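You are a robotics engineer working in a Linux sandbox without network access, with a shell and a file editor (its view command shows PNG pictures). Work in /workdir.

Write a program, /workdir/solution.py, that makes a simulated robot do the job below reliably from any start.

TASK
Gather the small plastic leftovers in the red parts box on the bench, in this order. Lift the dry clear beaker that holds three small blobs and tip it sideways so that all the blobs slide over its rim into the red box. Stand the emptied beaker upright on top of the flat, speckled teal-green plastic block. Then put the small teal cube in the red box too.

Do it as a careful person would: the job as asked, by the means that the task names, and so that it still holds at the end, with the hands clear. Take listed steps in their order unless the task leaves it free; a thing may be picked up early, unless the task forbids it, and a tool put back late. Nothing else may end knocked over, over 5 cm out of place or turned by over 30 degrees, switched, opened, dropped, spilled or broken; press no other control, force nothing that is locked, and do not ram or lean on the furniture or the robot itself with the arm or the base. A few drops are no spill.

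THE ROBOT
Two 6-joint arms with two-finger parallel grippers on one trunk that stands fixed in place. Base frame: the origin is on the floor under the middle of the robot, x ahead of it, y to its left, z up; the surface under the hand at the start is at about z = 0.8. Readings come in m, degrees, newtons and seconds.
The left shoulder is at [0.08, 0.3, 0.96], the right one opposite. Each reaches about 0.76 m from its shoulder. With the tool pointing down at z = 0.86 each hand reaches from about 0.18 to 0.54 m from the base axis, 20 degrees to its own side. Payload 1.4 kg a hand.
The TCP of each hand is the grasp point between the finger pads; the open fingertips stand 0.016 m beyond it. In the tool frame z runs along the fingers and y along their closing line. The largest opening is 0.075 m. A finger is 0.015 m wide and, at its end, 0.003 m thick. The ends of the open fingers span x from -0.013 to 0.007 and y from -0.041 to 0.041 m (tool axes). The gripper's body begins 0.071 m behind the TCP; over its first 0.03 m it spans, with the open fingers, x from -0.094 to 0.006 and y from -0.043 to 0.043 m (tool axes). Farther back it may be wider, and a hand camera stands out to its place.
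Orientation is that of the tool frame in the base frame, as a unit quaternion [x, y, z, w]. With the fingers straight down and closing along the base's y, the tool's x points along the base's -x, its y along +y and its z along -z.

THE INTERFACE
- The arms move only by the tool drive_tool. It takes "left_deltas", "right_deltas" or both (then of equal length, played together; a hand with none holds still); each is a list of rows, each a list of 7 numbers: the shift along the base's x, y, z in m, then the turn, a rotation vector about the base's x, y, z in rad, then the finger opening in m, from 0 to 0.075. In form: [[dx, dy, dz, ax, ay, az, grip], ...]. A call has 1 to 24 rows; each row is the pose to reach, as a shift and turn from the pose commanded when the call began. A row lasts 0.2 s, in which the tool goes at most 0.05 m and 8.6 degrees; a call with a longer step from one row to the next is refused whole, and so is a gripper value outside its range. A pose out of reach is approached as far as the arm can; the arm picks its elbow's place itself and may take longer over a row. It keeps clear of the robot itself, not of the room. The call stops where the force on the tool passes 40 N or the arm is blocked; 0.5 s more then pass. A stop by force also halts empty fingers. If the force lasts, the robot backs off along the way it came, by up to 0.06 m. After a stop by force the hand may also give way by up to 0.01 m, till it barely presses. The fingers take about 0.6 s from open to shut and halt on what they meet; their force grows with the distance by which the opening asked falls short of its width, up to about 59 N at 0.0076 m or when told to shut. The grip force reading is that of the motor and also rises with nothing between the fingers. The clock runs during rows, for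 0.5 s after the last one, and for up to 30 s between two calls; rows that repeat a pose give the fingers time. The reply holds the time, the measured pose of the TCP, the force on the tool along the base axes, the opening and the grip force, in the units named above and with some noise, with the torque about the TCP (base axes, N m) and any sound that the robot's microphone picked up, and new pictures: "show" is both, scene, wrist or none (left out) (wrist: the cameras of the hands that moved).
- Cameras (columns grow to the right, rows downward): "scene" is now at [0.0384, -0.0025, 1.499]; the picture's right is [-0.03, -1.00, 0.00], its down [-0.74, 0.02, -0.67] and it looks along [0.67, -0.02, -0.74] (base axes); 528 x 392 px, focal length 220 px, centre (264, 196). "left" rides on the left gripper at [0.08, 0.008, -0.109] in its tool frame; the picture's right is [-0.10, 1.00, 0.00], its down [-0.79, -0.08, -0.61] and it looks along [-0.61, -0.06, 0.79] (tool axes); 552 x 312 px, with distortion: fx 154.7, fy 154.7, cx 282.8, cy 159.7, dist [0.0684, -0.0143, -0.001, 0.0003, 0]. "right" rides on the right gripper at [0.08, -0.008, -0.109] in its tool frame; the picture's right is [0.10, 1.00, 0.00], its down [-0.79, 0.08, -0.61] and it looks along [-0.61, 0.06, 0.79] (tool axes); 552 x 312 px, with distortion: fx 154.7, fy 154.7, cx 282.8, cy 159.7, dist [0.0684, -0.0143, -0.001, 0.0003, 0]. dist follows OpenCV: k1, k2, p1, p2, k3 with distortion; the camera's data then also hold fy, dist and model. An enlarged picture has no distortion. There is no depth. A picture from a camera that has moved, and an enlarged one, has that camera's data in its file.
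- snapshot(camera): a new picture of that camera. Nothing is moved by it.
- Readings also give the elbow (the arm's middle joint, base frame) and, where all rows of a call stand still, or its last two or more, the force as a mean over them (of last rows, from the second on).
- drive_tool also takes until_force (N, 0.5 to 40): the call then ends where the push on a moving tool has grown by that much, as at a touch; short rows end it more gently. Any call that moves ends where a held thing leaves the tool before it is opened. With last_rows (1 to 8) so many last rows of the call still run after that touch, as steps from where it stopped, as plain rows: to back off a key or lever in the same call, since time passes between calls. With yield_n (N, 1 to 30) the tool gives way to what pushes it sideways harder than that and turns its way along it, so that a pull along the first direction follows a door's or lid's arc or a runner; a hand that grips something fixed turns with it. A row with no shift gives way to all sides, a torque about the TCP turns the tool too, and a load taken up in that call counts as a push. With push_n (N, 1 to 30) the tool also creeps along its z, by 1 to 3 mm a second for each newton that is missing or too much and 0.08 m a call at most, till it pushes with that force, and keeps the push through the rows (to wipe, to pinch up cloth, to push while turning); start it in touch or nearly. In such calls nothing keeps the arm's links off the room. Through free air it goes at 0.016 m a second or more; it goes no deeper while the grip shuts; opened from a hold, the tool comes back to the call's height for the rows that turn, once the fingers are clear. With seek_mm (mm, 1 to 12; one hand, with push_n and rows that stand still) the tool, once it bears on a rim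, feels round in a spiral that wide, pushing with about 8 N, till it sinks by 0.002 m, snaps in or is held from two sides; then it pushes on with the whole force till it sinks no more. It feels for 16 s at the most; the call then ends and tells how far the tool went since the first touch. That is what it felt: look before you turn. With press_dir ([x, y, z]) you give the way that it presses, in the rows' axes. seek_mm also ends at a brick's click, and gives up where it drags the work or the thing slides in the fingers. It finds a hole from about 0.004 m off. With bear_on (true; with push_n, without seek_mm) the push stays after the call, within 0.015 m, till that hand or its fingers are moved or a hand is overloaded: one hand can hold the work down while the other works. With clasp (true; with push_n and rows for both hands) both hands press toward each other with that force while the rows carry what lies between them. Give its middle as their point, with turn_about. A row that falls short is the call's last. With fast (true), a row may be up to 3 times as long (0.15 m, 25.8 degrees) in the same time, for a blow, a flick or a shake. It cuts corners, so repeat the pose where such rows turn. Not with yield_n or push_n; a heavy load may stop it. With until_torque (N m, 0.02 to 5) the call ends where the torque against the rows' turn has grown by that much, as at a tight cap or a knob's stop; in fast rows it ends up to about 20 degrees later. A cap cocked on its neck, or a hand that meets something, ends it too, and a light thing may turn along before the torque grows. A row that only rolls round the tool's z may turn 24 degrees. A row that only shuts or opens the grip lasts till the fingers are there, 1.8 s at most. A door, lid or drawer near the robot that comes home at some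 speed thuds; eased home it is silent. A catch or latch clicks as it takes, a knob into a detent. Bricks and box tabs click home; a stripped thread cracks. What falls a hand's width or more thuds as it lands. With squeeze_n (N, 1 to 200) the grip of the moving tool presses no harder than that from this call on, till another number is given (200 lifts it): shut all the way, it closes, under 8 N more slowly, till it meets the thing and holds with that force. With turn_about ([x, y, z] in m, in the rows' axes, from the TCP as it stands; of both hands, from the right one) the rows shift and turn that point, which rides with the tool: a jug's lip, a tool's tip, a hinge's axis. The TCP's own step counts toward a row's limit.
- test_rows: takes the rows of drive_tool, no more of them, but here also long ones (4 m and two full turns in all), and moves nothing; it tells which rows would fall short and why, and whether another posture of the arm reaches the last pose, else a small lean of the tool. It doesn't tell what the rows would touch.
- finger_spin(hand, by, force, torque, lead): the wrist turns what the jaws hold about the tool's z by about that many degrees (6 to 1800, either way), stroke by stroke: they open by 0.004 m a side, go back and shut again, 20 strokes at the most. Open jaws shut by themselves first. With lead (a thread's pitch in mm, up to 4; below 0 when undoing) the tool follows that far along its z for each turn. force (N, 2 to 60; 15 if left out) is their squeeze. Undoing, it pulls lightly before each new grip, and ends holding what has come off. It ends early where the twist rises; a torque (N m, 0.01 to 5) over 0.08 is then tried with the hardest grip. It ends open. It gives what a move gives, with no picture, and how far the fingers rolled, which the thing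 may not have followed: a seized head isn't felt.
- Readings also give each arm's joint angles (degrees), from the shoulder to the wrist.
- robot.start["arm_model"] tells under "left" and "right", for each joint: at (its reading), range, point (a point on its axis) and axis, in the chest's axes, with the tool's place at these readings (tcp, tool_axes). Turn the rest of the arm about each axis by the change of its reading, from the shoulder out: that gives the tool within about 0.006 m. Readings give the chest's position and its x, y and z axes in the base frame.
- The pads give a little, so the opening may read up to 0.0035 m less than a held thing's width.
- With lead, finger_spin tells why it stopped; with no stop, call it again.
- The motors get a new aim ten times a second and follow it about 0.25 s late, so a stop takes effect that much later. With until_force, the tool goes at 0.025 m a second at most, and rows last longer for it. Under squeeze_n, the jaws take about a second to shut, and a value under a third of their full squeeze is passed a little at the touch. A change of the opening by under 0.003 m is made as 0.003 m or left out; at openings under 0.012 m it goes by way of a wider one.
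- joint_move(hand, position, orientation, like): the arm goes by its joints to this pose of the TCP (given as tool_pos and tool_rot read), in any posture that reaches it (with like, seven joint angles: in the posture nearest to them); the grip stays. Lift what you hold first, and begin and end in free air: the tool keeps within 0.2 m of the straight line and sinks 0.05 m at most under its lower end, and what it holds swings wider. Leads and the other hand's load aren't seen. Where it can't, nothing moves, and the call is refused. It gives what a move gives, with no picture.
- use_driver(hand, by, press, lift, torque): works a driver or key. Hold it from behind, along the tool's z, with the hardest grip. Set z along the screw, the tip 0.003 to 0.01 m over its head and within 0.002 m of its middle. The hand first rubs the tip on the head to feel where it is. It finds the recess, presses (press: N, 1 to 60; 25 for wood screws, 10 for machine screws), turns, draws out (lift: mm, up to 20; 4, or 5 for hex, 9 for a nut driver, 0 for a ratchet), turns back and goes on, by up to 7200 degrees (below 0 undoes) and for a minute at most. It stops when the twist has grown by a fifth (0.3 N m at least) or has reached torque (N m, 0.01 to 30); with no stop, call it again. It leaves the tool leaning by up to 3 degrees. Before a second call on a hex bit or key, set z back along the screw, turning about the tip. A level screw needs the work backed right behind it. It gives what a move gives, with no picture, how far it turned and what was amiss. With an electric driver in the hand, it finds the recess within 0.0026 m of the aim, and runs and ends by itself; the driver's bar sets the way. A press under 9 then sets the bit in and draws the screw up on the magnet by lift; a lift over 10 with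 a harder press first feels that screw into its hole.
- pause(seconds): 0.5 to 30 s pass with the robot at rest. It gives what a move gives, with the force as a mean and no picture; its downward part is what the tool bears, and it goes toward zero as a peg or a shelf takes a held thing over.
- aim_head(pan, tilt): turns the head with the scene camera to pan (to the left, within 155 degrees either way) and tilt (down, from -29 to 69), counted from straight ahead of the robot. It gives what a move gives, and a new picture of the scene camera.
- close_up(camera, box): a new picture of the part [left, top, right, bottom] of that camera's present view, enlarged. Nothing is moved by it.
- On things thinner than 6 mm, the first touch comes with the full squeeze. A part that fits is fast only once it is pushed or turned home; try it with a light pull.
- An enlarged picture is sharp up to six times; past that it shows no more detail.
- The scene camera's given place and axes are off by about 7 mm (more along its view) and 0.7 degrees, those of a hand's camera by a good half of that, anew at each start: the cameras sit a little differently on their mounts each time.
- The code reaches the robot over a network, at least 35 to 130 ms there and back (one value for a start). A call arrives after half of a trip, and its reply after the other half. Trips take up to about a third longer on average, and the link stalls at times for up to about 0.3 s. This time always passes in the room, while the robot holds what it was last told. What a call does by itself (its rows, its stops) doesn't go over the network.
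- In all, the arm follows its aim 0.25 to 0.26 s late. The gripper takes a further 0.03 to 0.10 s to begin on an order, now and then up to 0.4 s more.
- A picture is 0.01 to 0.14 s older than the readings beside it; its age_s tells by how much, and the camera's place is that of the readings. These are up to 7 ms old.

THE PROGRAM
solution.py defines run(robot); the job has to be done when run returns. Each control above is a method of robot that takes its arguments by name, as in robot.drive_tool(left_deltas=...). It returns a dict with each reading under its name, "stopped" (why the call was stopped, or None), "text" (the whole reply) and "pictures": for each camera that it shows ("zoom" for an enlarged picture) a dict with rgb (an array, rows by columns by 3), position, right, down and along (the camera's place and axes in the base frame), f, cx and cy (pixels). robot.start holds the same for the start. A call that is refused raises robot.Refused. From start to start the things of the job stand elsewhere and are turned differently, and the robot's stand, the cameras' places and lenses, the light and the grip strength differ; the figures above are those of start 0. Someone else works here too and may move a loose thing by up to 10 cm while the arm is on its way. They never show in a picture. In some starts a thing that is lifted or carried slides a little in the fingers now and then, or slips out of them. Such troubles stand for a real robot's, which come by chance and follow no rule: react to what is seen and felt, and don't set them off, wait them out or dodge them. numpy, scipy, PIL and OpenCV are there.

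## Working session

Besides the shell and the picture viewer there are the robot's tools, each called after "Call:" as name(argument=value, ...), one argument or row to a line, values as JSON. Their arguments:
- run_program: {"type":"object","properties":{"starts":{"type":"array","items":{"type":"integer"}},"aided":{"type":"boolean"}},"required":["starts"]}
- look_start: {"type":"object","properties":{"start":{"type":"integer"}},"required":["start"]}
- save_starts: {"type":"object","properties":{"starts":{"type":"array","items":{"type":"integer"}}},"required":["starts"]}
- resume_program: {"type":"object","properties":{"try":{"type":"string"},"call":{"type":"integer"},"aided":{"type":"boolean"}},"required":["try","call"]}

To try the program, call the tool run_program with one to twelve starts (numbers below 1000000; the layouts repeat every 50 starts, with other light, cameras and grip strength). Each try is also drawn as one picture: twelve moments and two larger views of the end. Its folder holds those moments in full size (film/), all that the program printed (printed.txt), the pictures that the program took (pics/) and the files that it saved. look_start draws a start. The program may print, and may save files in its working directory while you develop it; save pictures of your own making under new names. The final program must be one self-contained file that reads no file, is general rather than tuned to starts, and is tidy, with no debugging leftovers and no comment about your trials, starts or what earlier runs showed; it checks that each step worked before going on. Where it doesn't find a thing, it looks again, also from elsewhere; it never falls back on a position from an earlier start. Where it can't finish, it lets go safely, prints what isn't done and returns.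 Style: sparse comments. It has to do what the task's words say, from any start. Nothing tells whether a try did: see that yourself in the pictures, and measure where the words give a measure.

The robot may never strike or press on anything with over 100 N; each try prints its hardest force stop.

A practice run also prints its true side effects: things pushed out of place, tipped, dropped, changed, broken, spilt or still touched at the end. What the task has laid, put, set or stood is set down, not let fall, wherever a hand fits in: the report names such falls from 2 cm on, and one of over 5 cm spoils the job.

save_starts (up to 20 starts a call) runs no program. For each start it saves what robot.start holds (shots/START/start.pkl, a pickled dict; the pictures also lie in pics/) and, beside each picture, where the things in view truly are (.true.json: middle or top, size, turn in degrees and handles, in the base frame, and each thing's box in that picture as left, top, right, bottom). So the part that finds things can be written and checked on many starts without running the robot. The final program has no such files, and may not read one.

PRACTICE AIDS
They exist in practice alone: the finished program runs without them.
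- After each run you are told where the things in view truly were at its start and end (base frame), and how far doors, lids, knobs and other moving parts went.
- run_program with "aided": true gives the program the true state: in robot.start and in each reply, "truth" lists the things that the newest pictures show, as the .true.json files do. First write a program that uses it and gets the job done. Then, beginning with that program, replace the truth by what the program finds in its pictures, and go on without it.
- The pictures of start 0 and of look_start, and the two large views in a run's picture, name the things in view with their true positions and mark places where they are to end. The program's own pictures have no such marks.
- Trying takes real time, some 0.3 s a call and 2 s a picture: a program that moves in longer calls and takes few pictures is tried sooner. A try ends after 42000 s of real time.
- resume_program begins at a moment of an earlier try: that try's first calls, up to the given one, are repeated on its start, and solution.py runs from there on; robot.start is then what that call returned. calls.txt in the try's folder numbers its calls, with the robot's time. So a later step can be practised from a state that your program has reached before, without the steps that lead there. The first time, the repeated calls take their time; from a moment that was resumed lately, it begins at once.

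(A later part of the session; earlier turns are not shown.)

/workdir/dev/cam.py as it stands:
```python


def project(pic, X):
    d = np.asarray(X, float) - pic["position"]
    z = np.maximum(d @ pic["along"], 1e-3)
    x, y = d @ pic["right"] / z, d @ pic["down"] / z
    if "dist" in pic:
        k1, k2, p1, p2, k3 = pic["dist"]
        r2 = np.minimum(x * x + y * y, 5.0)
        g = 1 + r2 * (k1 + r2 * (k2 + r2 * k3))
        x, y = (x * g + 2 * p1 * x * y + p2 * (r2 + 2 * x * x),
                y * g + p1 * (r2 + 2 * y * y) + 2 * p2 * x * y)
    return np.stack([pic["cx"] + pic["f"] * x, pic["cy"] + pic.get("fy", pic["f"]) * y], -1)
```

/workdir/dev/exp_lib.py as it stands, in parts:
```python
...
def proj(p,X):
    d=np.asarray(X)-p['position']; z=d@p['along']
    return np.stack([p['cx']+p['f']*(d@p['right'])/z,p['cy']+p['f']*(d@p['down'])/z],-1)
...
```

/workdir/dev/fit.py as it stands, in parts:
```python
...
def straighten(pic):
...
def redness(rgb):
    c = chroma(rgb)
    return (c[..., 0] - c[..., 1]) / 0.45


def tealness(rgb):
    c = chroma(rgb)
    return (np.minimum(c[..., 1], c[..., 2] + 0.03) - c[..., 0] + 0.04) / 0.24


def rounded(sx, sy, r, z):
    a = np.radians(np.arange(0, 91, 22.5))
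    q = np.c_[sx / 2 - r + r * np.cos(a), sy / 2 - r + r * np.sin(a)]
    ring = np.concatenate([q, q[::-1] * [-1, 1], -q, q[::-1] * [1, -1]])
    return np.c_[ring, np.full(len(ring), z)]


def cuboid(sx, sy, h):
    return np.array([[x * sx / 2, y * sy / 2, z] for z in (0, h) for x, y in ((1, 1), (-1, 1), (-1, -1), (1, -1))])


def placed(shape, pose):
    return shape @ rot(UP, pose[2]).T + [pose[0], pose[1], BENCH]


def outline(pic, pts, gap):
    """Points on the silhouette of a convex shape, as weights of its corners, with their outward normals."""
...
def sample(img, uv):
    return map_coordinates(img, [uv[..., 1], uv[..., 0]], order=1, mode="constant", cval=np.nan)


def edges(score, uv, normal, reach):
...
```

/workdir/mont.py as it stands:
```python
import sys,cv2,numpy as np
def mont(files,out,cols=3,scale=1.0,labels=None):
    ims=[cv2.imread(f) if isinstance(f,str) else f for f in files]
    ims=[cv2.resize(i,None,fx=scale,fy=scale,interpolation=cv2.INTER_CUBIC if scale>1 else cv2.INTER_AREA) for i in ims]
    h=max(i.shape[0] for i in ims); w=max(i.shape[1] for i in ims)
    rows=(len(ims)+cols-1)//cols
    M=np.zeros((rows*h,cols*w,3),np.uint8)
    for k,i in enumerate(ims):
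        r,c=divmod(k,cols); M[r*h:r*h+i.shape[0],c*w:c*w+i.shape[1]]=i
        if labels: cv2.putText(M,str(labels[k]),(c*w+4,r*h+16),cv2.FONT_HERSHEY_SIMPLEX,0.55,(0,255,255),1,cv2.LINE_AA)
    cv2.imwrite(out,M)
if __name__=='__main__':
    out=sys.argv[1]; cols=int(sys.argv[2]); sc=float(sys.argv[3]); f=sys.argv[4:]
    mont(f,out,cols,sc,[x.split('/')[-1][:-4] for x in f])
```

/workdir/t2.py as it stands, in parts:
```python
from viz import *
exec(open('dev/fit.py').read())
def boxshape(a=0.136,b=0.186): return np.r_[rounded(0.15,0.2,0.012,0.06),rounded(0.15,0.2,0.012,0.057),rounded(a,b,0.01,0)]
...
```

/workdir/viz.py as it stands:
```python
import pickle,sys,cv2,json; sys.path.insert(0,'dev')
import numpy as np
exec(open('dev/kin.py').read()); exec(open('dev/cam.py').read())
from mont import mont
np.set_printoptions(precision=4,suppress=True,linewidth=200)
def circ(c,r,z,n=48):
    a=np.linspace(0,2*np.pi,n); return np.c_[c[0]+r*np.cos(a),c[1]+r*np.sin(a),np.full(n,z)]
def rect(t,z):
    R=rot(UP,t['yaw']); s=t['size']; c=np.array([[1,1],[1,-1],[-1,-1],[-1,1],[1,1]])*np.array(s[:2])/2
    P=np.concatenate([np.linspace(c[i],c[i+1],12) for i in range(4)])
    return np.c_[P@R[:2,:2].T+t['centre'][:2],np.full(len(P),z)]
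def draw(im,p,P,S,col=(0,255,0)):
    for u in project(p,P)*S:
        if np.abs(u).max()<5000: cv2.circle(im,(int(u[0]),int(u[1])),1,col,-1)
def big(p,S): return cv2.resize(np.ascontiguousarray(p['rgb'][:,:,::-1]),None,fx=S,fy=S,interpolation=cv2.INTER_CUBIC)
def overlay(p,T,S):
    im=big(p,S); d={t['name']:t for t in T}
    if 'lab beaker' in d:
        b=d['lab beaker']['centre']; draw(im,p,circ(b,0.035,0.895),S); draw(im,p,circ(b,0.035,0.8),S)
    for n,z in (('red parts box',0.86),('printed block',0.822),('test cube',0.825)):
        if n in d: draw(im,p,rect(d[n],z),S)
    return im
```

Call:
run_program(
  starts=[2,8,21],
  aided=true,
)

```text
start 2: the program ran to its end; ended at 111 s after 108 calls; force stops 0; side effects: none; picture: runs/005_start2/film.png
truly, at the start (base frame, m): lab beaker middle [0.598, 0.044, 0.847], turned -53.0 degrees; red parts box middle [0.527, -0.136, 0.83], turned 172.0 degrees; printed block middle [0.413, 0.133, 0.811], turned -18.0 degrees; test cube middle [0.327, -0.119, 0.812], turned -131.0 degrees; laptop lid middle [0.504, -0.436, 0.813], turned to -0.0 degrees (shut 0.0, open 125.0); laptop middle [0.504, -0.436, 0.805], turned -90.0 degrees; printed bracket middle [0.539, -0.198, 0.821], turned -138.0 degrees; cable comb middle [0.507, -0.133, 0.811], turned -163.0 degrees; sponge middle [0.61, 0.18, 0.816]; printed bracket middle [0.555, -0.079, 0.821], turned 172.0 degrees; used print sheet middle [0.668, 0.375, 0.801], turned -90.0 degrees; glue stick middle [0.81, 0.2, 0.848], turned -90.0 degrees
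truly, at the end (base frame, m): lab beaker middle [0.598, 0.044, 0.847], turned -53.0 degrees; red parts box middle [0.527, -0.136, 0.83], turned 172.0 degrees; printed block middle [0.413, 0.133, 0.811], turned -18.0 degrees; test cube middle [0.327, -0.119, 0.812], turned -131.0 degrees; laptop lid middle [0.504, -0.436, 0.813], turned to -0.0 degrees (shut 0.0, open 125.0); laptop middle [0.504, -0.436, 0.805], turned -90.0 degrees; printed bracket middle [0.539, -0.198, 0.821], turned -138.0 degrees; cable comb middle [0.507, -0.133, 0.811], turned -163.0 degrees
truly, parts that move: laptop lid turns from 0 (shut) to 125 (open) degrees: -0 at the start, -0 to -0 on the way, -0 at the end; pliers handle turns from 0 (shut) to 28 (open) degrees: 0 at the start, 0 to 0 on the way, 0 at the end
1.  19.  66.  28.] F [3.4, -2.1, 1.1]
left err mm [ 2.4 -1.7  3.3] dq [-0.   0.  -0.1 -0.7 -0.4 -0.2] q [ 27. -25. 135.  19.  82.  28.] F [2.6, -1.2, 1.9]
left err mm [ 3.2 -0.6  3.7] dq [-0.2  0.  -0.3 -0.6 -0.1  0.1] q [ 24. -30. 136.  24.  78.   4.] F [0.9, -2.6, 1.2]
left err mm [0.7 1.3 0.3] dq [-0.4  0.1 -0.3  0.3 -0.3  0. ] q [ 27. -34. 146.  10.  78.   1.] F [2.0, -0.4, 1.7]
left err mm [-2.7  1.1 -3.4] dq [ 0.2 -0.2  0.4  0.6  0.3 -0. ] q [ 17. -14. 133.  11.  66.  13.] F [-3.6, 0.4, -0.9]
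left err mm [ 0.8  0.9 -4. ] dq [-0.7  0.1  0.8 -0.8 -0.8 -0.1] q [ 24. -27. 131.  28. 112.  -6.] F [0.9, 1.1, -2.8]
left err mm [ 0.2  0.5 -4.4] dq [-0.1 -0.   0.9 -0.7 -0.   0.3] q [ 24. -28. 120.  41.  84. -32.] F [-0.7, -1.1, -2.1]
left err mm [1.5 1.3 1.6] dq [-0.1  0.3 -0.5  0.1  0.2  0.1] q [  7. -36. 147.  20.  71. -35.] F [1.9, -1.5, 1.2]
left err mm [ 0.6 -0.4 -0.2] dq [ 0.   0.   0.1 -0.1 -0.3 -0.3] q [-25. -10.  95.  65.  90.  -0.] F [-2.0, -1.2, -3.0]
right err mm [-2.6 -2.2 -1.5] dq [-0.3 -0.4  0.6  0.1  0.3  0.3] q [  6.   1.  86.  62.  81. -15.] F [-3.2, 0.4, -3.6]
right err mm [ 0.2 -0.4  4. ] dq [-0.3 -0.5 -0.2  0.  -0.6  0. ] q [ 34.  15.  87.  47.  95. -20.] F [-0.6, -1.2, 0.6]
right err mm [-0.5 -0.2  6.3] dq [ 0.1 -0.6 -0.5  0.8  0.2 -0.2] q [24. 16. 97. 30. 90. -1.] F [-1.6, 0.4, 1.6]
right err mm [ 2.3  1.5 -0.9] dq [ 0.3  0.5 -0.3 -0.4  0.6  0.1] q [ 22.  -2. 113.  33.  81.  27.] F [2.1, 0.8, 0.7]
right err mm [-0.4  2.3 -0.4] dq [ 0.3  0.4 -0.2  0.1 -0.1  0.5] q [ 22. -28. 137.  22.  87.  12.] F [1.9, 1.1, 1.9]
right err mm [-2.5 -0.5 -3.2] dq [-0.1 -0.2  0.4  0.2 -0.3  0.4] q [ 27. -25. 134.  21. 100. -23.] F [-1.4, -1.3, -2.1]
right err mm [ 0.8  0.6 -1.6] dq [ 0.2  0.1  0.4 -0.6  0.3 -0. ] q [ 25. -22. 129.  29.  72. -20.] F [-3.4, -0.3, -1.9]
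right err mm [-4.4  1.2 -3. ] dq [ 0.  -0.6  0.8  0.4 -0.4  0.3] q [  6. -19. 125.  27.  83. -28.] F [-2.7, 0.4, -1.3]
right err mm [2.6 0.9 3.9] dq [ 0.1  0.2 -0.4 -0.6 -0.  -0.1] q [  7. -46. 137.  30.  94. -24.] F [1.7, -1.5, 2.7]
right err mm [-0.  -1.5 -1.6] dq [-0.4 -0.6  0.9 -0.7 -0.3 -0.3] q [ 36. -15. 105.  57. 100.   5.] F [-1.4, -2.6, -2.6]
right err mm [-1.6 -1.5  0.2] dq [ 0.  -0.7  1.2 -0.5  0.1  0.2] q [27. 31. 69. 52. 93. -6.] F [-5.2, -1.5, -1.7]
right err mm [-2.6 -0.2  3.3] dq [ 0.2 -1.6  2.2 -1.2 -0.3 -0. ] q [ 57.  46.  38.  73. 114.  33.] F [0.0, -0.3, 0.4]
right err mm [-0.4  0.1 -1.8] dq [ 0.1  0.4 -0.1  0.4  0.2  0.2] q [-25. -10.  95.  65.  90.  -0.] F [2.5, 0.1, 2.3]

start 8: the program ran to its end; ended at 104 s after 108 calls; force stops 0; side effects: none; picture: runs/005_start8/film.png
truly, at the start (base frame, m): lab beaker middle [0.623, 0.111, 0.847], turned 14.0 degrees; red parts box middle [0.619, -0.048, 0.83], turned 91.0 degrees; printed block middle [0.427, 0.11, 0.811], turned 36.0 degrees; test cube middle [0.47, -0.119, 0.812], turned -149.0 degrees; laptop lid middle [0.554, -0.386, 0.813], turned to -0.0 degrees (shut 0.0, open 125.0); laptop middle [0.554, -0.386, 0.805], turned -90.0 degrees; sponge middle [0.66, 0.23, 0.816]; printed bracket middle [0.559, -0.069, 0.821], turned 141.0 degrees; used print sheet middle [0.718, 0.425, 0.801], turned -90.0 degrees; cable comb middle [0.619, -0.028, 0.811], turned 116.0 degrees; printed bracket middle [0.679, -0.067, 0.821], turned 91.0 degrees
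truly, at the end (base frame, m): lab beaker middle [0.623, 0.111, 0.847], turned 14.0 degrees; red parts box middle [0.619, -0.048, 0.83], turned 91.0 degrees; printed block middle [0.427, 0.11, 0.811], turned 36.0 degrees; test cube middle [0.47, -0.119, 0.812], turned -149.0 degrees; laptop lid middle [0.554, -0.386, 0.813], turned to -0.0 degrees (shut 0.0, open 125.0); laptop middle [0.554, -0.386, 0.805], turned -90.0 degrees
truly, parts that move: laptop lid turns from 0 (shut) to 125 (open) degrees: -0 at the start, -0 to -0 on the way, -0 at the end; pliers handle turns from 0 (shut) to 28 (open) degrees: 0 at the start, 0 to 0 on the way, 0 at the end
  16.  69.  68.  81. -32.] F [-2.8, -0.1, -1.8]
left err mm [-2.7  0.2  3.1] dq [ 0.  -0.6  0.3  0.4 -0.4 -0.3] q [ 36.  32.  65.  62.  85. -25.] F [-4.0, 3.2, -1.9]
left err mm [-0.6 -0.9  2.4] dq [ 0.1 -0.7  0.6 -0.6 -0.4 -0.4] q [ 46.  35.  48.  79.  90. -11.] F [-3.4, 1.9, -2.4]
left err mm [-0.8  2.2  3.4] dq [-0.1 -0.4 -0.   0.3  0.3 -0.3] q [24. 42. 34. 77. 87. -5.] F [-0.7, 1.1, 0.2]
left err mm [-1.5 -0.   3.4] dq [ 0.   0.  -0.9  0.9 -0.4  0.1] q [ 35.  46.  33.  74.  94. -25.] F [-4.9, 4.4, -2.7]
left err mm [ 0.1 -1.  -4.2] dq [-0.1  1.4 -1.8  1.2 -0.5 -0.2] q [44. 43. 31. 73. 95. 15.] F [4.0, -3.4, 1.9]
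left err mm [ 2.3  1.4 -3.6] dq [-0.2  0.7 -0.6  0.6  0.5 -0.2] q [46. 29. 58. 62. 86. 33.] F [5.5, -5.1, 3.7]
left err mm [ 3.4  0.3 -6.4] dq [ 0.1  0.6  0.6 -1.   0.7  0.5] q [  6.  27.  54.  74.  75. -13.] F [4.0, 0.0, 0.7]
left err mm [ 0.6 -1.5 -1.1] dq [ 0.3  0.5 -0.3  0.5 -0.2 -0.2] q [-25. -10.  95.  65.  90.  -0.] F [1.2, 1.0, 1.9]
right err mm [ 0.4 -1.1  2.9] dq [-0.2 -0.3 -0.2  0.3  0.1  0.3] q [ 13.  -5. 112.  34.  79.  -8.] F [1.5, -0.3, 2.5]
right err mm [ 1.9 -1.6 -2.7] dq [-0.1  0.4 -0.1  0.   0.5 -0.1] q [ 24.  -7. 121.  18.  72.  18.] F [3.3, 1.5, 0.7]
right err mm [ 2.8 -0.9 -1.8] dq [ 0.1  0.5 -0.5  0.5  0.8 -0.3] q [ 25.  -8. 138. -18.  67.  35.] F [3.3, 1.6, 0.4]
right err mm [1.4 1.7 1.8] dq [-0.1  0.2 -0.  -0.8 -0.2  0.4] q [ 27. -34. 146.  10.  78.   1.] F [2.8, 1.1, 0.9]
right err mm [-3.1  1.3 -2.8] dq [ 0.2 -0.3  0.5  0.4 -0.3  0.4] q [ 20. -29. 143.   8.  97.  -7.] F [-2.9, 0.5, -1.6]
right err mm [ 0.3  0.3 -4.8] dq [ 0.1  0.2  0.7 -0.6  0.2  0.3] q [ 12. -29. 129.  19.  68. -24.] F [-0.6, 1.1, -2.7]
right err mm [-1.7  0.1  2.1] dq [ 0.2 -0.7  0.7 -0.4  0.5  0.1] q [  9.   9.  95.  24.  67. -29.] F [-5.2, -0.6, -2.6]
right err mm [ 1.2 -1.4 -5.2] dq [-0.3  0.5  0.5 -0.3  0.1  0.1] q [ 14.  -0.  90.  60.  67. -34.] F [0.1, 0.2, -2.2]
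right err mm [-2.8 -2.7 -0.6] dq [-0.1 -0.8  1.1 -0.2 -0.2  0. ] q [ 41.  10.  84.  56.  78. -14.] F [-2.4, -2.5, -1.8]
right err mm [ 0.9 -0.1 -1.2] dq [-0.3  0.4 -0.4  0.4 -0.3  0.3] q [ 44.  -6. 105.  30. 106. -19.] F [2.9, 1.3, 1.7]
right err mm [ 1.9 -1.1  3.3] dq [-0.3 -0.4 -0.2  0.3 -0.  -0.3] q [ 54.  -1. 126.   4. 105.  23.] F [0.7, 0.4, 1.2]
right err mm [-1.3 -1.1  1.1] dq [ 0.1 -0.9  1.1 -0.6  0.3 -0.4] q [ 27.  19.  65.  78. 100.  27.] F [-3.3, -1.8, -4.6]
right err mm [ 0.6 -0.5 -0.2] dq [ 0.   0.5 -0.5  0.4  0.2  0.4] q [-25. -10.  95.  65.  90.  -0.] F [0.5, 1.0, 1.4]

start 21: the program ran to its end; ended at 105 s after 108 calls; force stops 0; side effects: none; picture: runs/005_start21/film.png
truly, at the start (base frame, m): lab beaker middle [0.649, 0.078, 0.847], turned -137.0 degrees; red parts box middle [0.541, -0.132, 0.83], turned 172.0 degrees; printed block middle [0.441, 0.061, 0.811], turned -77.0 degrees; test cube middle [0.362, -0.154, 0.812], turned 76.0 degrees; laptop lid middle [0.504, -0.436, 0.813], turned to -0.0 degrees (shut 0.0, open 125.0); laptop middle [0.504, -0.436, 0.805], turned -90.0 degrees; printed bracket middle [0.552, -0.194, 0.821], turned -138.0 degrees; cable comb middle [0.521, -0.129, 0.811], turned -163.0 degrees; sponge middle [0.61, 0.18, 0.816]; used print sheet middle [0.668, 0.375, 0.801], turned -90.0 degrees; printed bracket middle [0.569, -0.075, 0.821], turned 172.0 degrees; printed pot middle [0.705, 0.54, 0.822], turned -90.0 degrees; glue stick middle [0.81, 0.2, 0.848], turned -90.0 degrees
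truly, at the end (base frame, m): lab beaker middle [0.649, 0.078, 0.847], turned -137.0 degrees; red parts box middle [0.541, -0.132, 0.83], turned 172.0 degrees; printed block middle [0.441, 0.061, 0.811], turned -77.0 degrees; test cube middle [0.362, -0.154, 0.812], turned 76.0 degrees; laptop lid middle [0.504, -0.436, 0.813], turned to -0.0 degrees (shut 0.0, open 125.0); laptop middle [0.504, -0.436, 0.805], turned -90.0 degrees; printed bracket middle [0.552, -0.194, 0.821], turned -138.0 degrees; cable comb middle [0.521, -0.129, 0.811], turned -163.0 degrees; used print sheet middle [0.668, 0.375, 0.801], turned -90.0 degrees; sponge middle [0.61, 0.18, 0.816]
truly, parts that move: laptop lid turns from 0 (shut) to 125 (open) degrees: -0 at the start, -0 to -0 on the way, -0 at the end; pliers handle turns from 0 (shut) to 28 (open) degrees: 0 at the start, 0 to 0 on the way, 0 at the end
34.  79.  -8.] F [-2.2, -0.5, -2.5]
left err mm [-3.8  3.   1. ] dq [-0.3 -0.8  0.5  0.4 -0.2  0.3] q [ 17.  11. 103.  25.  85. -23.] F [-4.6, 1.8, -1.2]
left err mm [ 1.5  1.6 -1.2] dq [-0.4  0.6 -0.9  1.  -0.5 -0.3] q [ 20.   4. 119.   5.  96. -14.] F [3.9, -1.0, 1.2]
left err mm [ 3.7  0.1 -2.6] dq [-0.2  0.6  0.  -0.9  0.2 -0.3] q [ 24.  -7. 121.  18.  72.  18.] F [3.3, -1.7, 0.9]
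left err mm [1.  0.7 1. ] dq [ 0.1 -0.5  0.3 -0.5  0.6 -0.3] q [ 33.  -2. 121.  19.  66.  28.] F [-1.2, 0.5, 0.4]
left err mm [-0.4  0.8 -2.9] dq [-0.1  0.4  0.   0.4  0.1  0.5] q [ 38. -19. 130.  16.  91.  18.] F [2.7, -0.8, 1.3]
left err mm [0.4 1.1 2.6] dq [ 0.1 -0.4 -0.2  0.3  0.4 -0.7] q [ 25.  -8. 138. -18.  67.  35.] F [-0.6, 0.2, 2.0]
left err mm [ 3.5 -2.9  2.9] dq [ 0.6  0.6 -0.5 -0.8  0.3  0.8] q [  7. -36. 147.  20.  71. -35.] F [2.0, -1.2, 2.4]
left err mm [ 0.3 -1.2 -1.6] dq [ 0.1 -0.5  1.  -0.8 -0.4 -0.4] q [-25. -10.  95.  65.  90.  -0.] F [-1.7, -1.4, -3.5]
right err mm [-0.7  0.4  2.1] dq [ 0.3 -0.4 -0.  -0.1  0.5  0.6] q [17.  5. 81. 76. 68. -7.] F [-4.2, -0.7, -3.6]
right err mm [-2.5 -0.5  0.4] dq [-0.1 -0.5  0.6 -0.1 -0.6  0.2] q [ 40.  13.  72.  78. 105.  -8.] F [-2.6, -2.4, -3.5]
right err mm [ 2.5  3.2 -4.3] dq [ 0.3  1.4 -0.9  0.   0.6  0.3] q [ 36.   8. 105.  30.  91. -11.] F [3.5, 2.9, 0.5]
right err mm [ 4.   1.4 -3. ] dq [-0.3  0.9 -0.1 -0.6 -0.2 -0.5] q [ 49.  -5. 107.  36.  90.  16.] F [2.8, 0.1, 0.8]
right err mm [ 3.2 -0.6  3.3] dq [-0.6  0.  -0.7  0.7 -0.6 -0.5] q [ 54.  -1. 126.   4. 105.  23.] F [1.3, -0.2, 1.5]
right err mm [ 0.   5.8 -0.7] dq [ 1.1  0.8 -0.1 -0.8  0.6  0.6] q [ 40. -29. 136.  21. 108.  16.] F [1.0, 3.1, 1.7]
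right err mm [-3.  -0.4 -3.7] dq [ 0.5 -0.1  0.4  0.4  0.4 -0.3] q [ 27. -25. 135.  19.  82.  28.] F [-2.4, -0.8, -1.7]
right err mm [-0.4 -2.9 -2.1] dq [-0.3 -0.8  1.2 -0.7  0.2  0.2] q [ 30. -14. 116.  23.  66.  27.] F [-2.8, -2.6, -2.2]
right err mm [-0.6  2.   2.9] dq [ 0.3 -0.3 -0.2  0.2 -0.1  0.2] q [ 17. -14. 133.  11.  66.  13.] F [-0.1, 0.6, 2.0]
right err mm [1.8 3.3 1.9] dq [ 0.4  0.4 -0.4 -0.2 -0.   0.5] q [  5. -18. 133.  16.  72.  -3.] F [1.6, 0.8, -0.8]
right err mm [ 1.1  0.7 -1.6] dq [ 0.   0.6 -0.  -0.4 -0.1 -0.2] q [ 27. -34. 146.  10.  78.   1.] F [2.1, 2.2, 1.8]
right err mm [-1.   2.8 -0.5] dq [ 0.6 -0.2  0.3 -0.4  0.1  0.6] q [ 24. -28. 120.  41.  84. -32.] F [-1.5, 0.2, -3.3]
right err mm [-0.8  1.6  0.8] dq [ 0.2 -0.6  0.4 -0.2 -0.1 -0.3] q [-25. -10.  95.  65.  90.  -0.] F [-1.0, 1.4, -3.0]
```

```bash
cd /workdir; cat > t1.py <<'E'
from viz import *
ims=[]
for s in (2,8,21):
    L=pickle.load(open(f'runs/005_start{s}/log.pkl','rb'))
    ims+=[big(L[i]['pic'],1) for i in (1,2,3)]
mont(ims,'v/a.png',3)
E
python3 t1.py
```

```text
(no output)
```

View /workdir/v/a.png

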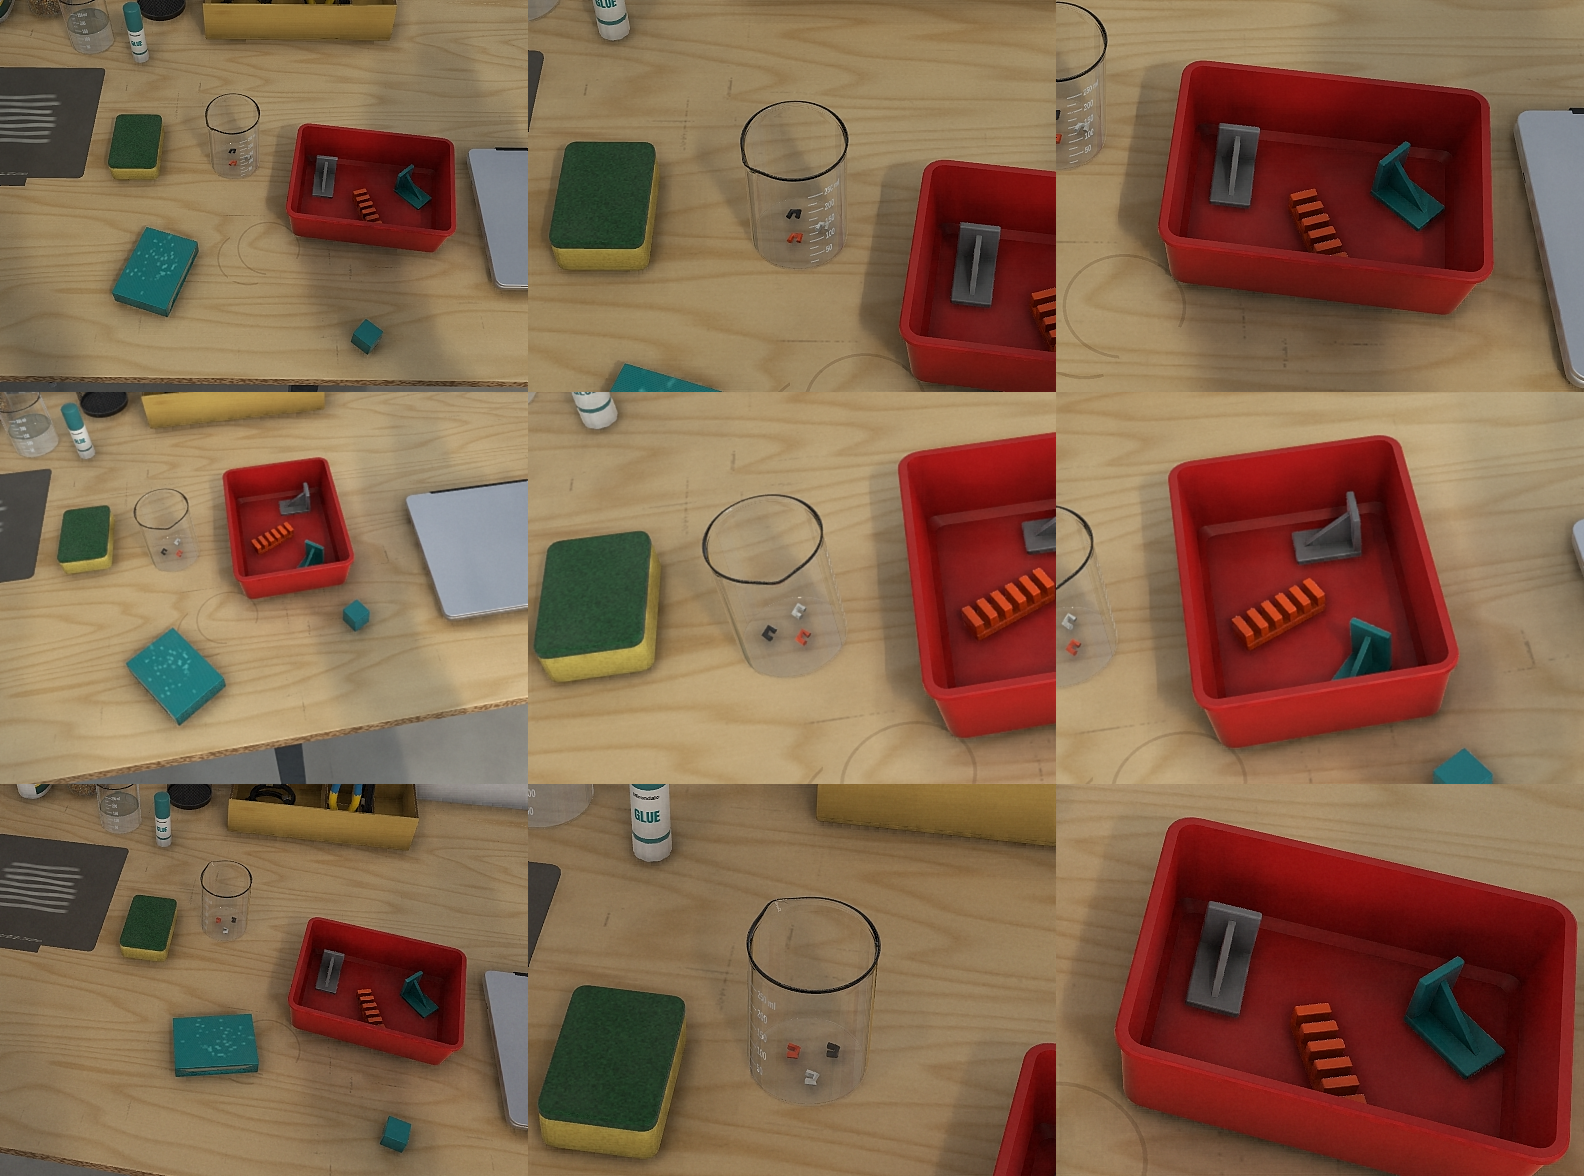

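```bash
cd /workdir; cat > gt.py <<'E'
from viz import *
exec(open('dev/fit.py').read())
BP=np.array([0.15,0.2,0.012,0.004,0.140,0.190,0.01,0.132,0.182,0.008])
def boxparts(b=None):
    b=BP if b is None else b
    return [np.r_[rounded(b[0],b[1],b[2],0.06),rounded(b[0],b[1],b[2],0.06-b[3])],np.r_[rounded(b[4],b[5],b[6],0.058),rounded(b[7],b[8],b[9],0)]]
def moved(pic,d):
    R=Rotation.from_rotvec(np.radians(d[:3])).as_matrix(); q=dict(pic)
    for k in ('right','down','along'): q[k]=R@pic[k]
    q['position']=pic['position']+d[3:6]/1000
    return q
def sil(pic,parts,gap):
    out=[]
    hulls=[cv2.convexHull(project(pic,P).astype(np.float32)) for P in parts]
    for i,P in enumerate(parts):
        W,N=outline(pic,P,gap)
        if len(W)==0: out.append((np.zeros((0,len(P))),np.zeros((0,2)))); continue
        uv=project(pic,W@P); ok=np.ones(len(W),bool)
        for j,H in enumerate(hulls):
            if j!=i: ok&=np.array([cv2.pointPolygonTest(H,(float(u),float(v)),True)<-0.3 for u,v in uv])
        out.append((W[ok],N[ok]))
    return out
def things(T,b=None):
    D={t['name']:t for t in T}; o=[]
    for n,sh,sc in (('red parts box',boxparts(b),0),('printed block',[cuboid(.1,.07,.022)],1),('test cube',[cuboid(.025,.025,.025)],1)):
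        t=D[n]; o.append(([placed(s,[*t['centre'][:2],t['yaw']]) for s in sh],sc))
    return o
def matches(q,sc,T,reach,b=None,gap=4):
    M=[]
    for ti,(parts,k) in enumerate(things(T,b)):
        if ((np.concatenate(parts)-q['position'])@q['along']).min()<0.02: continue
        for pi,(W,N) in enumerate(sil(q,parts,gap)):
            if len(W)==0: continue
            u,ok=edges(sc[k],project(q,W@parts[pi]),N,reach)
            if ok.any(): M.append((ti,pi,W[ok],u[ok],N[ok]))
    return M
def resid(q,M,th): return np.concatenate([((project(q,W@th[ti][0][pi])-U)*N).sum(1) for ti,pi,W,U,N in M])
def dark(rgb):
    g=np.log(cv2.cvtColor(rgb,cv2.COLOR_RGB2GRAY).astype(np.float32)+8)
    g=cv2.GaussianBlur(g,(0,0),0.6)
    return cv2.morphologyEx(g,cv2.MORPH_BLACKHAT,np.ones((5,5),np.uint8))
def rimmatch(q,dk,T,reach):
    b=[t for t in T if t['name']=='lab beaker'][0]; a=np.arange(0,360,10.); a=a[np.abs((a-b['yaw'])%360-180)>35]
    X=np.c_[b['centre'][0]+0.0347*np.cos(np.radians(a)),b['centre'][1]+0.0347*np.sin(np.radians(a)),np.full(len(a),0.894)]
    t=np.c_[-np.sin(np.radians(a)),np.cos(np.radians(a)),0*a]*1e-4
    uv=project(q,X); e=project(q,X+t)-uv; N=np.c_[e[:,1],-e[:,0]]/np.linalg.norm(e,axis=1)[:,None]
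    s=np.arange(-reach,reach+.01,.25); v=np.nan_to_num(sample(dk,uv[:,None]+s[None,:,None]*N[:,None])); k=v.argmax(1); ok=v.max(1)>0.12
    return X[ok],(uv+s[k][:,None]*N)[ok],N[ok]
def scores(pic):
    r,t=redness(pic['rgb']),tealness(pic['rgb'])
    bad=cv2.dilate((pic['rgb'].sum(-1)==0).astype(np.uint8),np.ones((5,5),np.uint8))>0
    r[bad]=np.nan;t[bad]=np.nan
    return r,t
def coarse(pic,sc,T):
    best=(-1e9,None); th=things(T); S=[]
    for parts,k in th:
        P=np.concatenate(parts)
        if ((P-pic['position'])@pic['along']).min()<0.02: continue
        W,N=outline(pic,P,6); S.append((W@P,N,k))
    for a in np.arange(-12,12.1,1.):
        for b in np.arange(-9,9.1,1.5):
            for c in (-4,0,4):
                d=np.r_[a*pic['right']+b*pic['down']+c*pic['along'],0,0,0]; q=moved(pic,d); v=0
                for X,N,k in S:
                    uv=project(q,X); v+=np.nansum(np.clip(sample(sc[k],uv-3*N),0,1)-np.clip(sample(sc[k],uv+3*N),0,1))
                if v>best[0]: best=(v,d)
    return best[1]
def pnp(pic,T,d0=None,sig=(8,8,8,30,30,30)):
    pic=straighten(pic); sc=scores(pic); th=things(T); dk=dark(pic['rgb'])
    d=coarse(pic,sc,T) if d0 is None else np.array(d0,float)
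    for reach in (12,9,6,4,3,2,2):
        q=moved(pic,d); M=matches(q,sc,T,reach); X,U,N=rimmatch(q,dk,T,min(reach,4))
        if reach>4: X,U,N=X[:0],U[:0],N[:0]
        f=lambda d: np.r_[resid(moved(pic,d),M,th),((project(moved(pic,d),X)-U)*N).sum(1),0.3*d/np.array(sig)]
        r=least_squares(f,d,loss='cauchy',f_scale=max(0.4,reach/6)); d=r.x
    cov=np.linalg.inv(r.jac.T@r.jac)*0.3**2
    return dict(pic=moved(pic,d),d=d,n=len(r.fun)-6,res=np.median(np.abs(r.fun[:-6])),sd=np.sqrt(np.diag(cov)),cov=cov,M=M,rim=(X,U,N))
E
cat > t1.py <<'E'
from gt import *
import gt
data=[]
for s in (2,8,21):
    L=pickle.load(open(f'runs/005_start{s}/log.pkl','rb')); T=json.load(open(f'shots/{s}/pics/000_scene.true.json'))['things']
    r=pnp(L[1]['pic'],T,np.zeros(6)); print(r['d'],r['n'],r['res'],r['sd'])
    data.append((T,[e['pic'] for e in L[1:6]],r['d']))
T=data[0][0]
L=pickle.load(open('runs/004_start2/log.pkl','rb'))
for k in (6,7,8):
    r=pnp(L[k]['pic'],T); print(r['d'],r['n'],r['res']); data.append((T,[straighten(L[k]['pic'])]+([L[9]['pic']] if k==8 else []),r['d']))
x=np.r_[BP*1000,np.concatenate([d[2] for d in data])]
for reach in (5,3,2):
    MM=[[(matches(moved(p,x[10+6*i:16+6*i]),scores(p),T,reach,x[:10]/1000),rimmatch(moved(p,x[10+6*i:16+6*i]),dark(p['rgb']),T,reach)) for p in pics] for i,(T,pics,_) in enumerate(data)]
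    def f(x):
        o=[(x[:10]-BP*1000)/3]
        for i,(T,pics,_) in enumerate(data):
            th=things(T,x[:10]/1000)
            for p,(M,(X,U,N)) in zip(pics,MM[i]):
                q=moved(p,x[10+6*i:16+6*i])
                if M: o.append(resid(q,M,th))
                o.append(((project(q,X)-U)*N).sum(1))
        return np.concatenate(o)
    r=least_squares(f,x,loss='cauchy',f_scale=0.7); x=r.x; print(np.round(x[:10],1),np.median(np.abs(r.fun)))
print(x[10:].reshape(-1,6).round(2))
E
time python3 t1.py
```

```text
[  0.8455   0.0431   1.0256  -3.4244 -16.4426  -2.3417] 260 0.36328444574502894 [0.1053 0.0992 0.0573 1.0791 1.6668 0.9392]
[  0.4147  -0.8424  -0.1686  -5.5781 -10.7767 -14.3136] 251 0.48665210534517095 [0.1229 0.1083 0.0558 0.9044 1.8342 1.5429]
[  1.4588  -0.4892   1.2792   6.3841 -17.6934  -0.9279] 270 0.3388095863826655 [0.0872 0.1028 0.0534 1.157  1.4095 1.0097]
[ -3.3088  -4.1027   1.9244 -10.7738   1.5729   3.1721] 118 0.1742568654197826
[ -4.1822  -3.5944   2.0345  -6.1461 -10.0384  -3.8582] 105 0.36875960781251965
[ -2.889   -3.4188   2.7761 -12.0515  -4.1907   3.8428] 115 0.40574902696964416
[155.5 205.6  15.1   4.  147.1 194.8  -5.5 130.7 180.3   3.9] 0.34365349213630564
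[154.5 205.4  14.4   4.  142.7 189.8  -6.7 131.2 180.2   5. ] 0.37714891724663757
[155.6 205.9  15.    3.5 139.6 185.8  -8.3 130.7 180.    4.4] 0.3324494927091341
[[ -0.03  -0.58   0.33 -10.36  -0.92  -5.93]
 [  0.06  -0.15  -0.35  -1.67  -5.06   0.04]
 [  0.19  -0.63   0.67   3.94   2.05  -0.19]
 [ -3.28  -4.04   0.67  -5.48   4.78   4.41]
 [ -2.54  -4.26   1.8  -11.52   3.52   6.46]
 [ -3.19  -4.29   3.06 -20.48   0.53   1.66]]
real	0m22.731s
user	0m33.025s
sys	0m0.273s
```

```bash
cd /workdir; sed -i 's/^BP=.*/BP=np.array([0.156,0.206,0.015,0.004,0.148,0.198,0.011,0.134,0.184,0.008])/' gt.py; sed -i 's#o=\[(x\[:10\]-BP\*1000)/3\]#o=[(x[:10]-BP*1000)*np.array([.3,.3,.3,.3,.5,.5,30,.3,.3,.3])]#' t1.py; cat >> t1.py <<'E'
ims=[]
for i,j,S in ((2,2,1.6),(5,1,1.6),(3,0,1.6),(1,2,1.6)):
    T,pics,_=data[i]; q=moved(pics[j],x[10+6*i:16+6*i]); im=big(q,S)
    for parts,k in things(T,x[:10]/1000)[:1]:
        for P,(W,N) in zip(parts,sil(q,parts,4)): draw(im,q,W@P,S)
    ims.append(im)
mont(ims,'v/a.png',2)
E
python3 t1.py | tail -9
```

```text
[156.  206.   15.1   4.2 151.1 200.6  11.  130.6 180.6   2.4] 0.30836687970893273
[155.8 206.   15.1   4.  149.5 200.9  11.  130.5 179.7   1.6] 0.3306786884443363
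[155.8 206.   15.    4.  149.5 200.8  11.  130.5 179.7   1.6] 0.33553943293998184
[[ -0.06  -0.52   0.33  -9.67  -0.58  -5.46]
 [ -0.22  -0.13  -0.51  -1.24  -0.3    0.15]
 [  0.14  -0.64   0.65   3.88   2.71  -0.28]
 [ -3.45  -4.38   1.39  -8.53   1.49   1.98]
 [ -3.16  -4.07   2.08 -10.71  -2.86   2.25]
 [ -3.39  -4.     2.69 -16.36  -3.22   0.19]]
```

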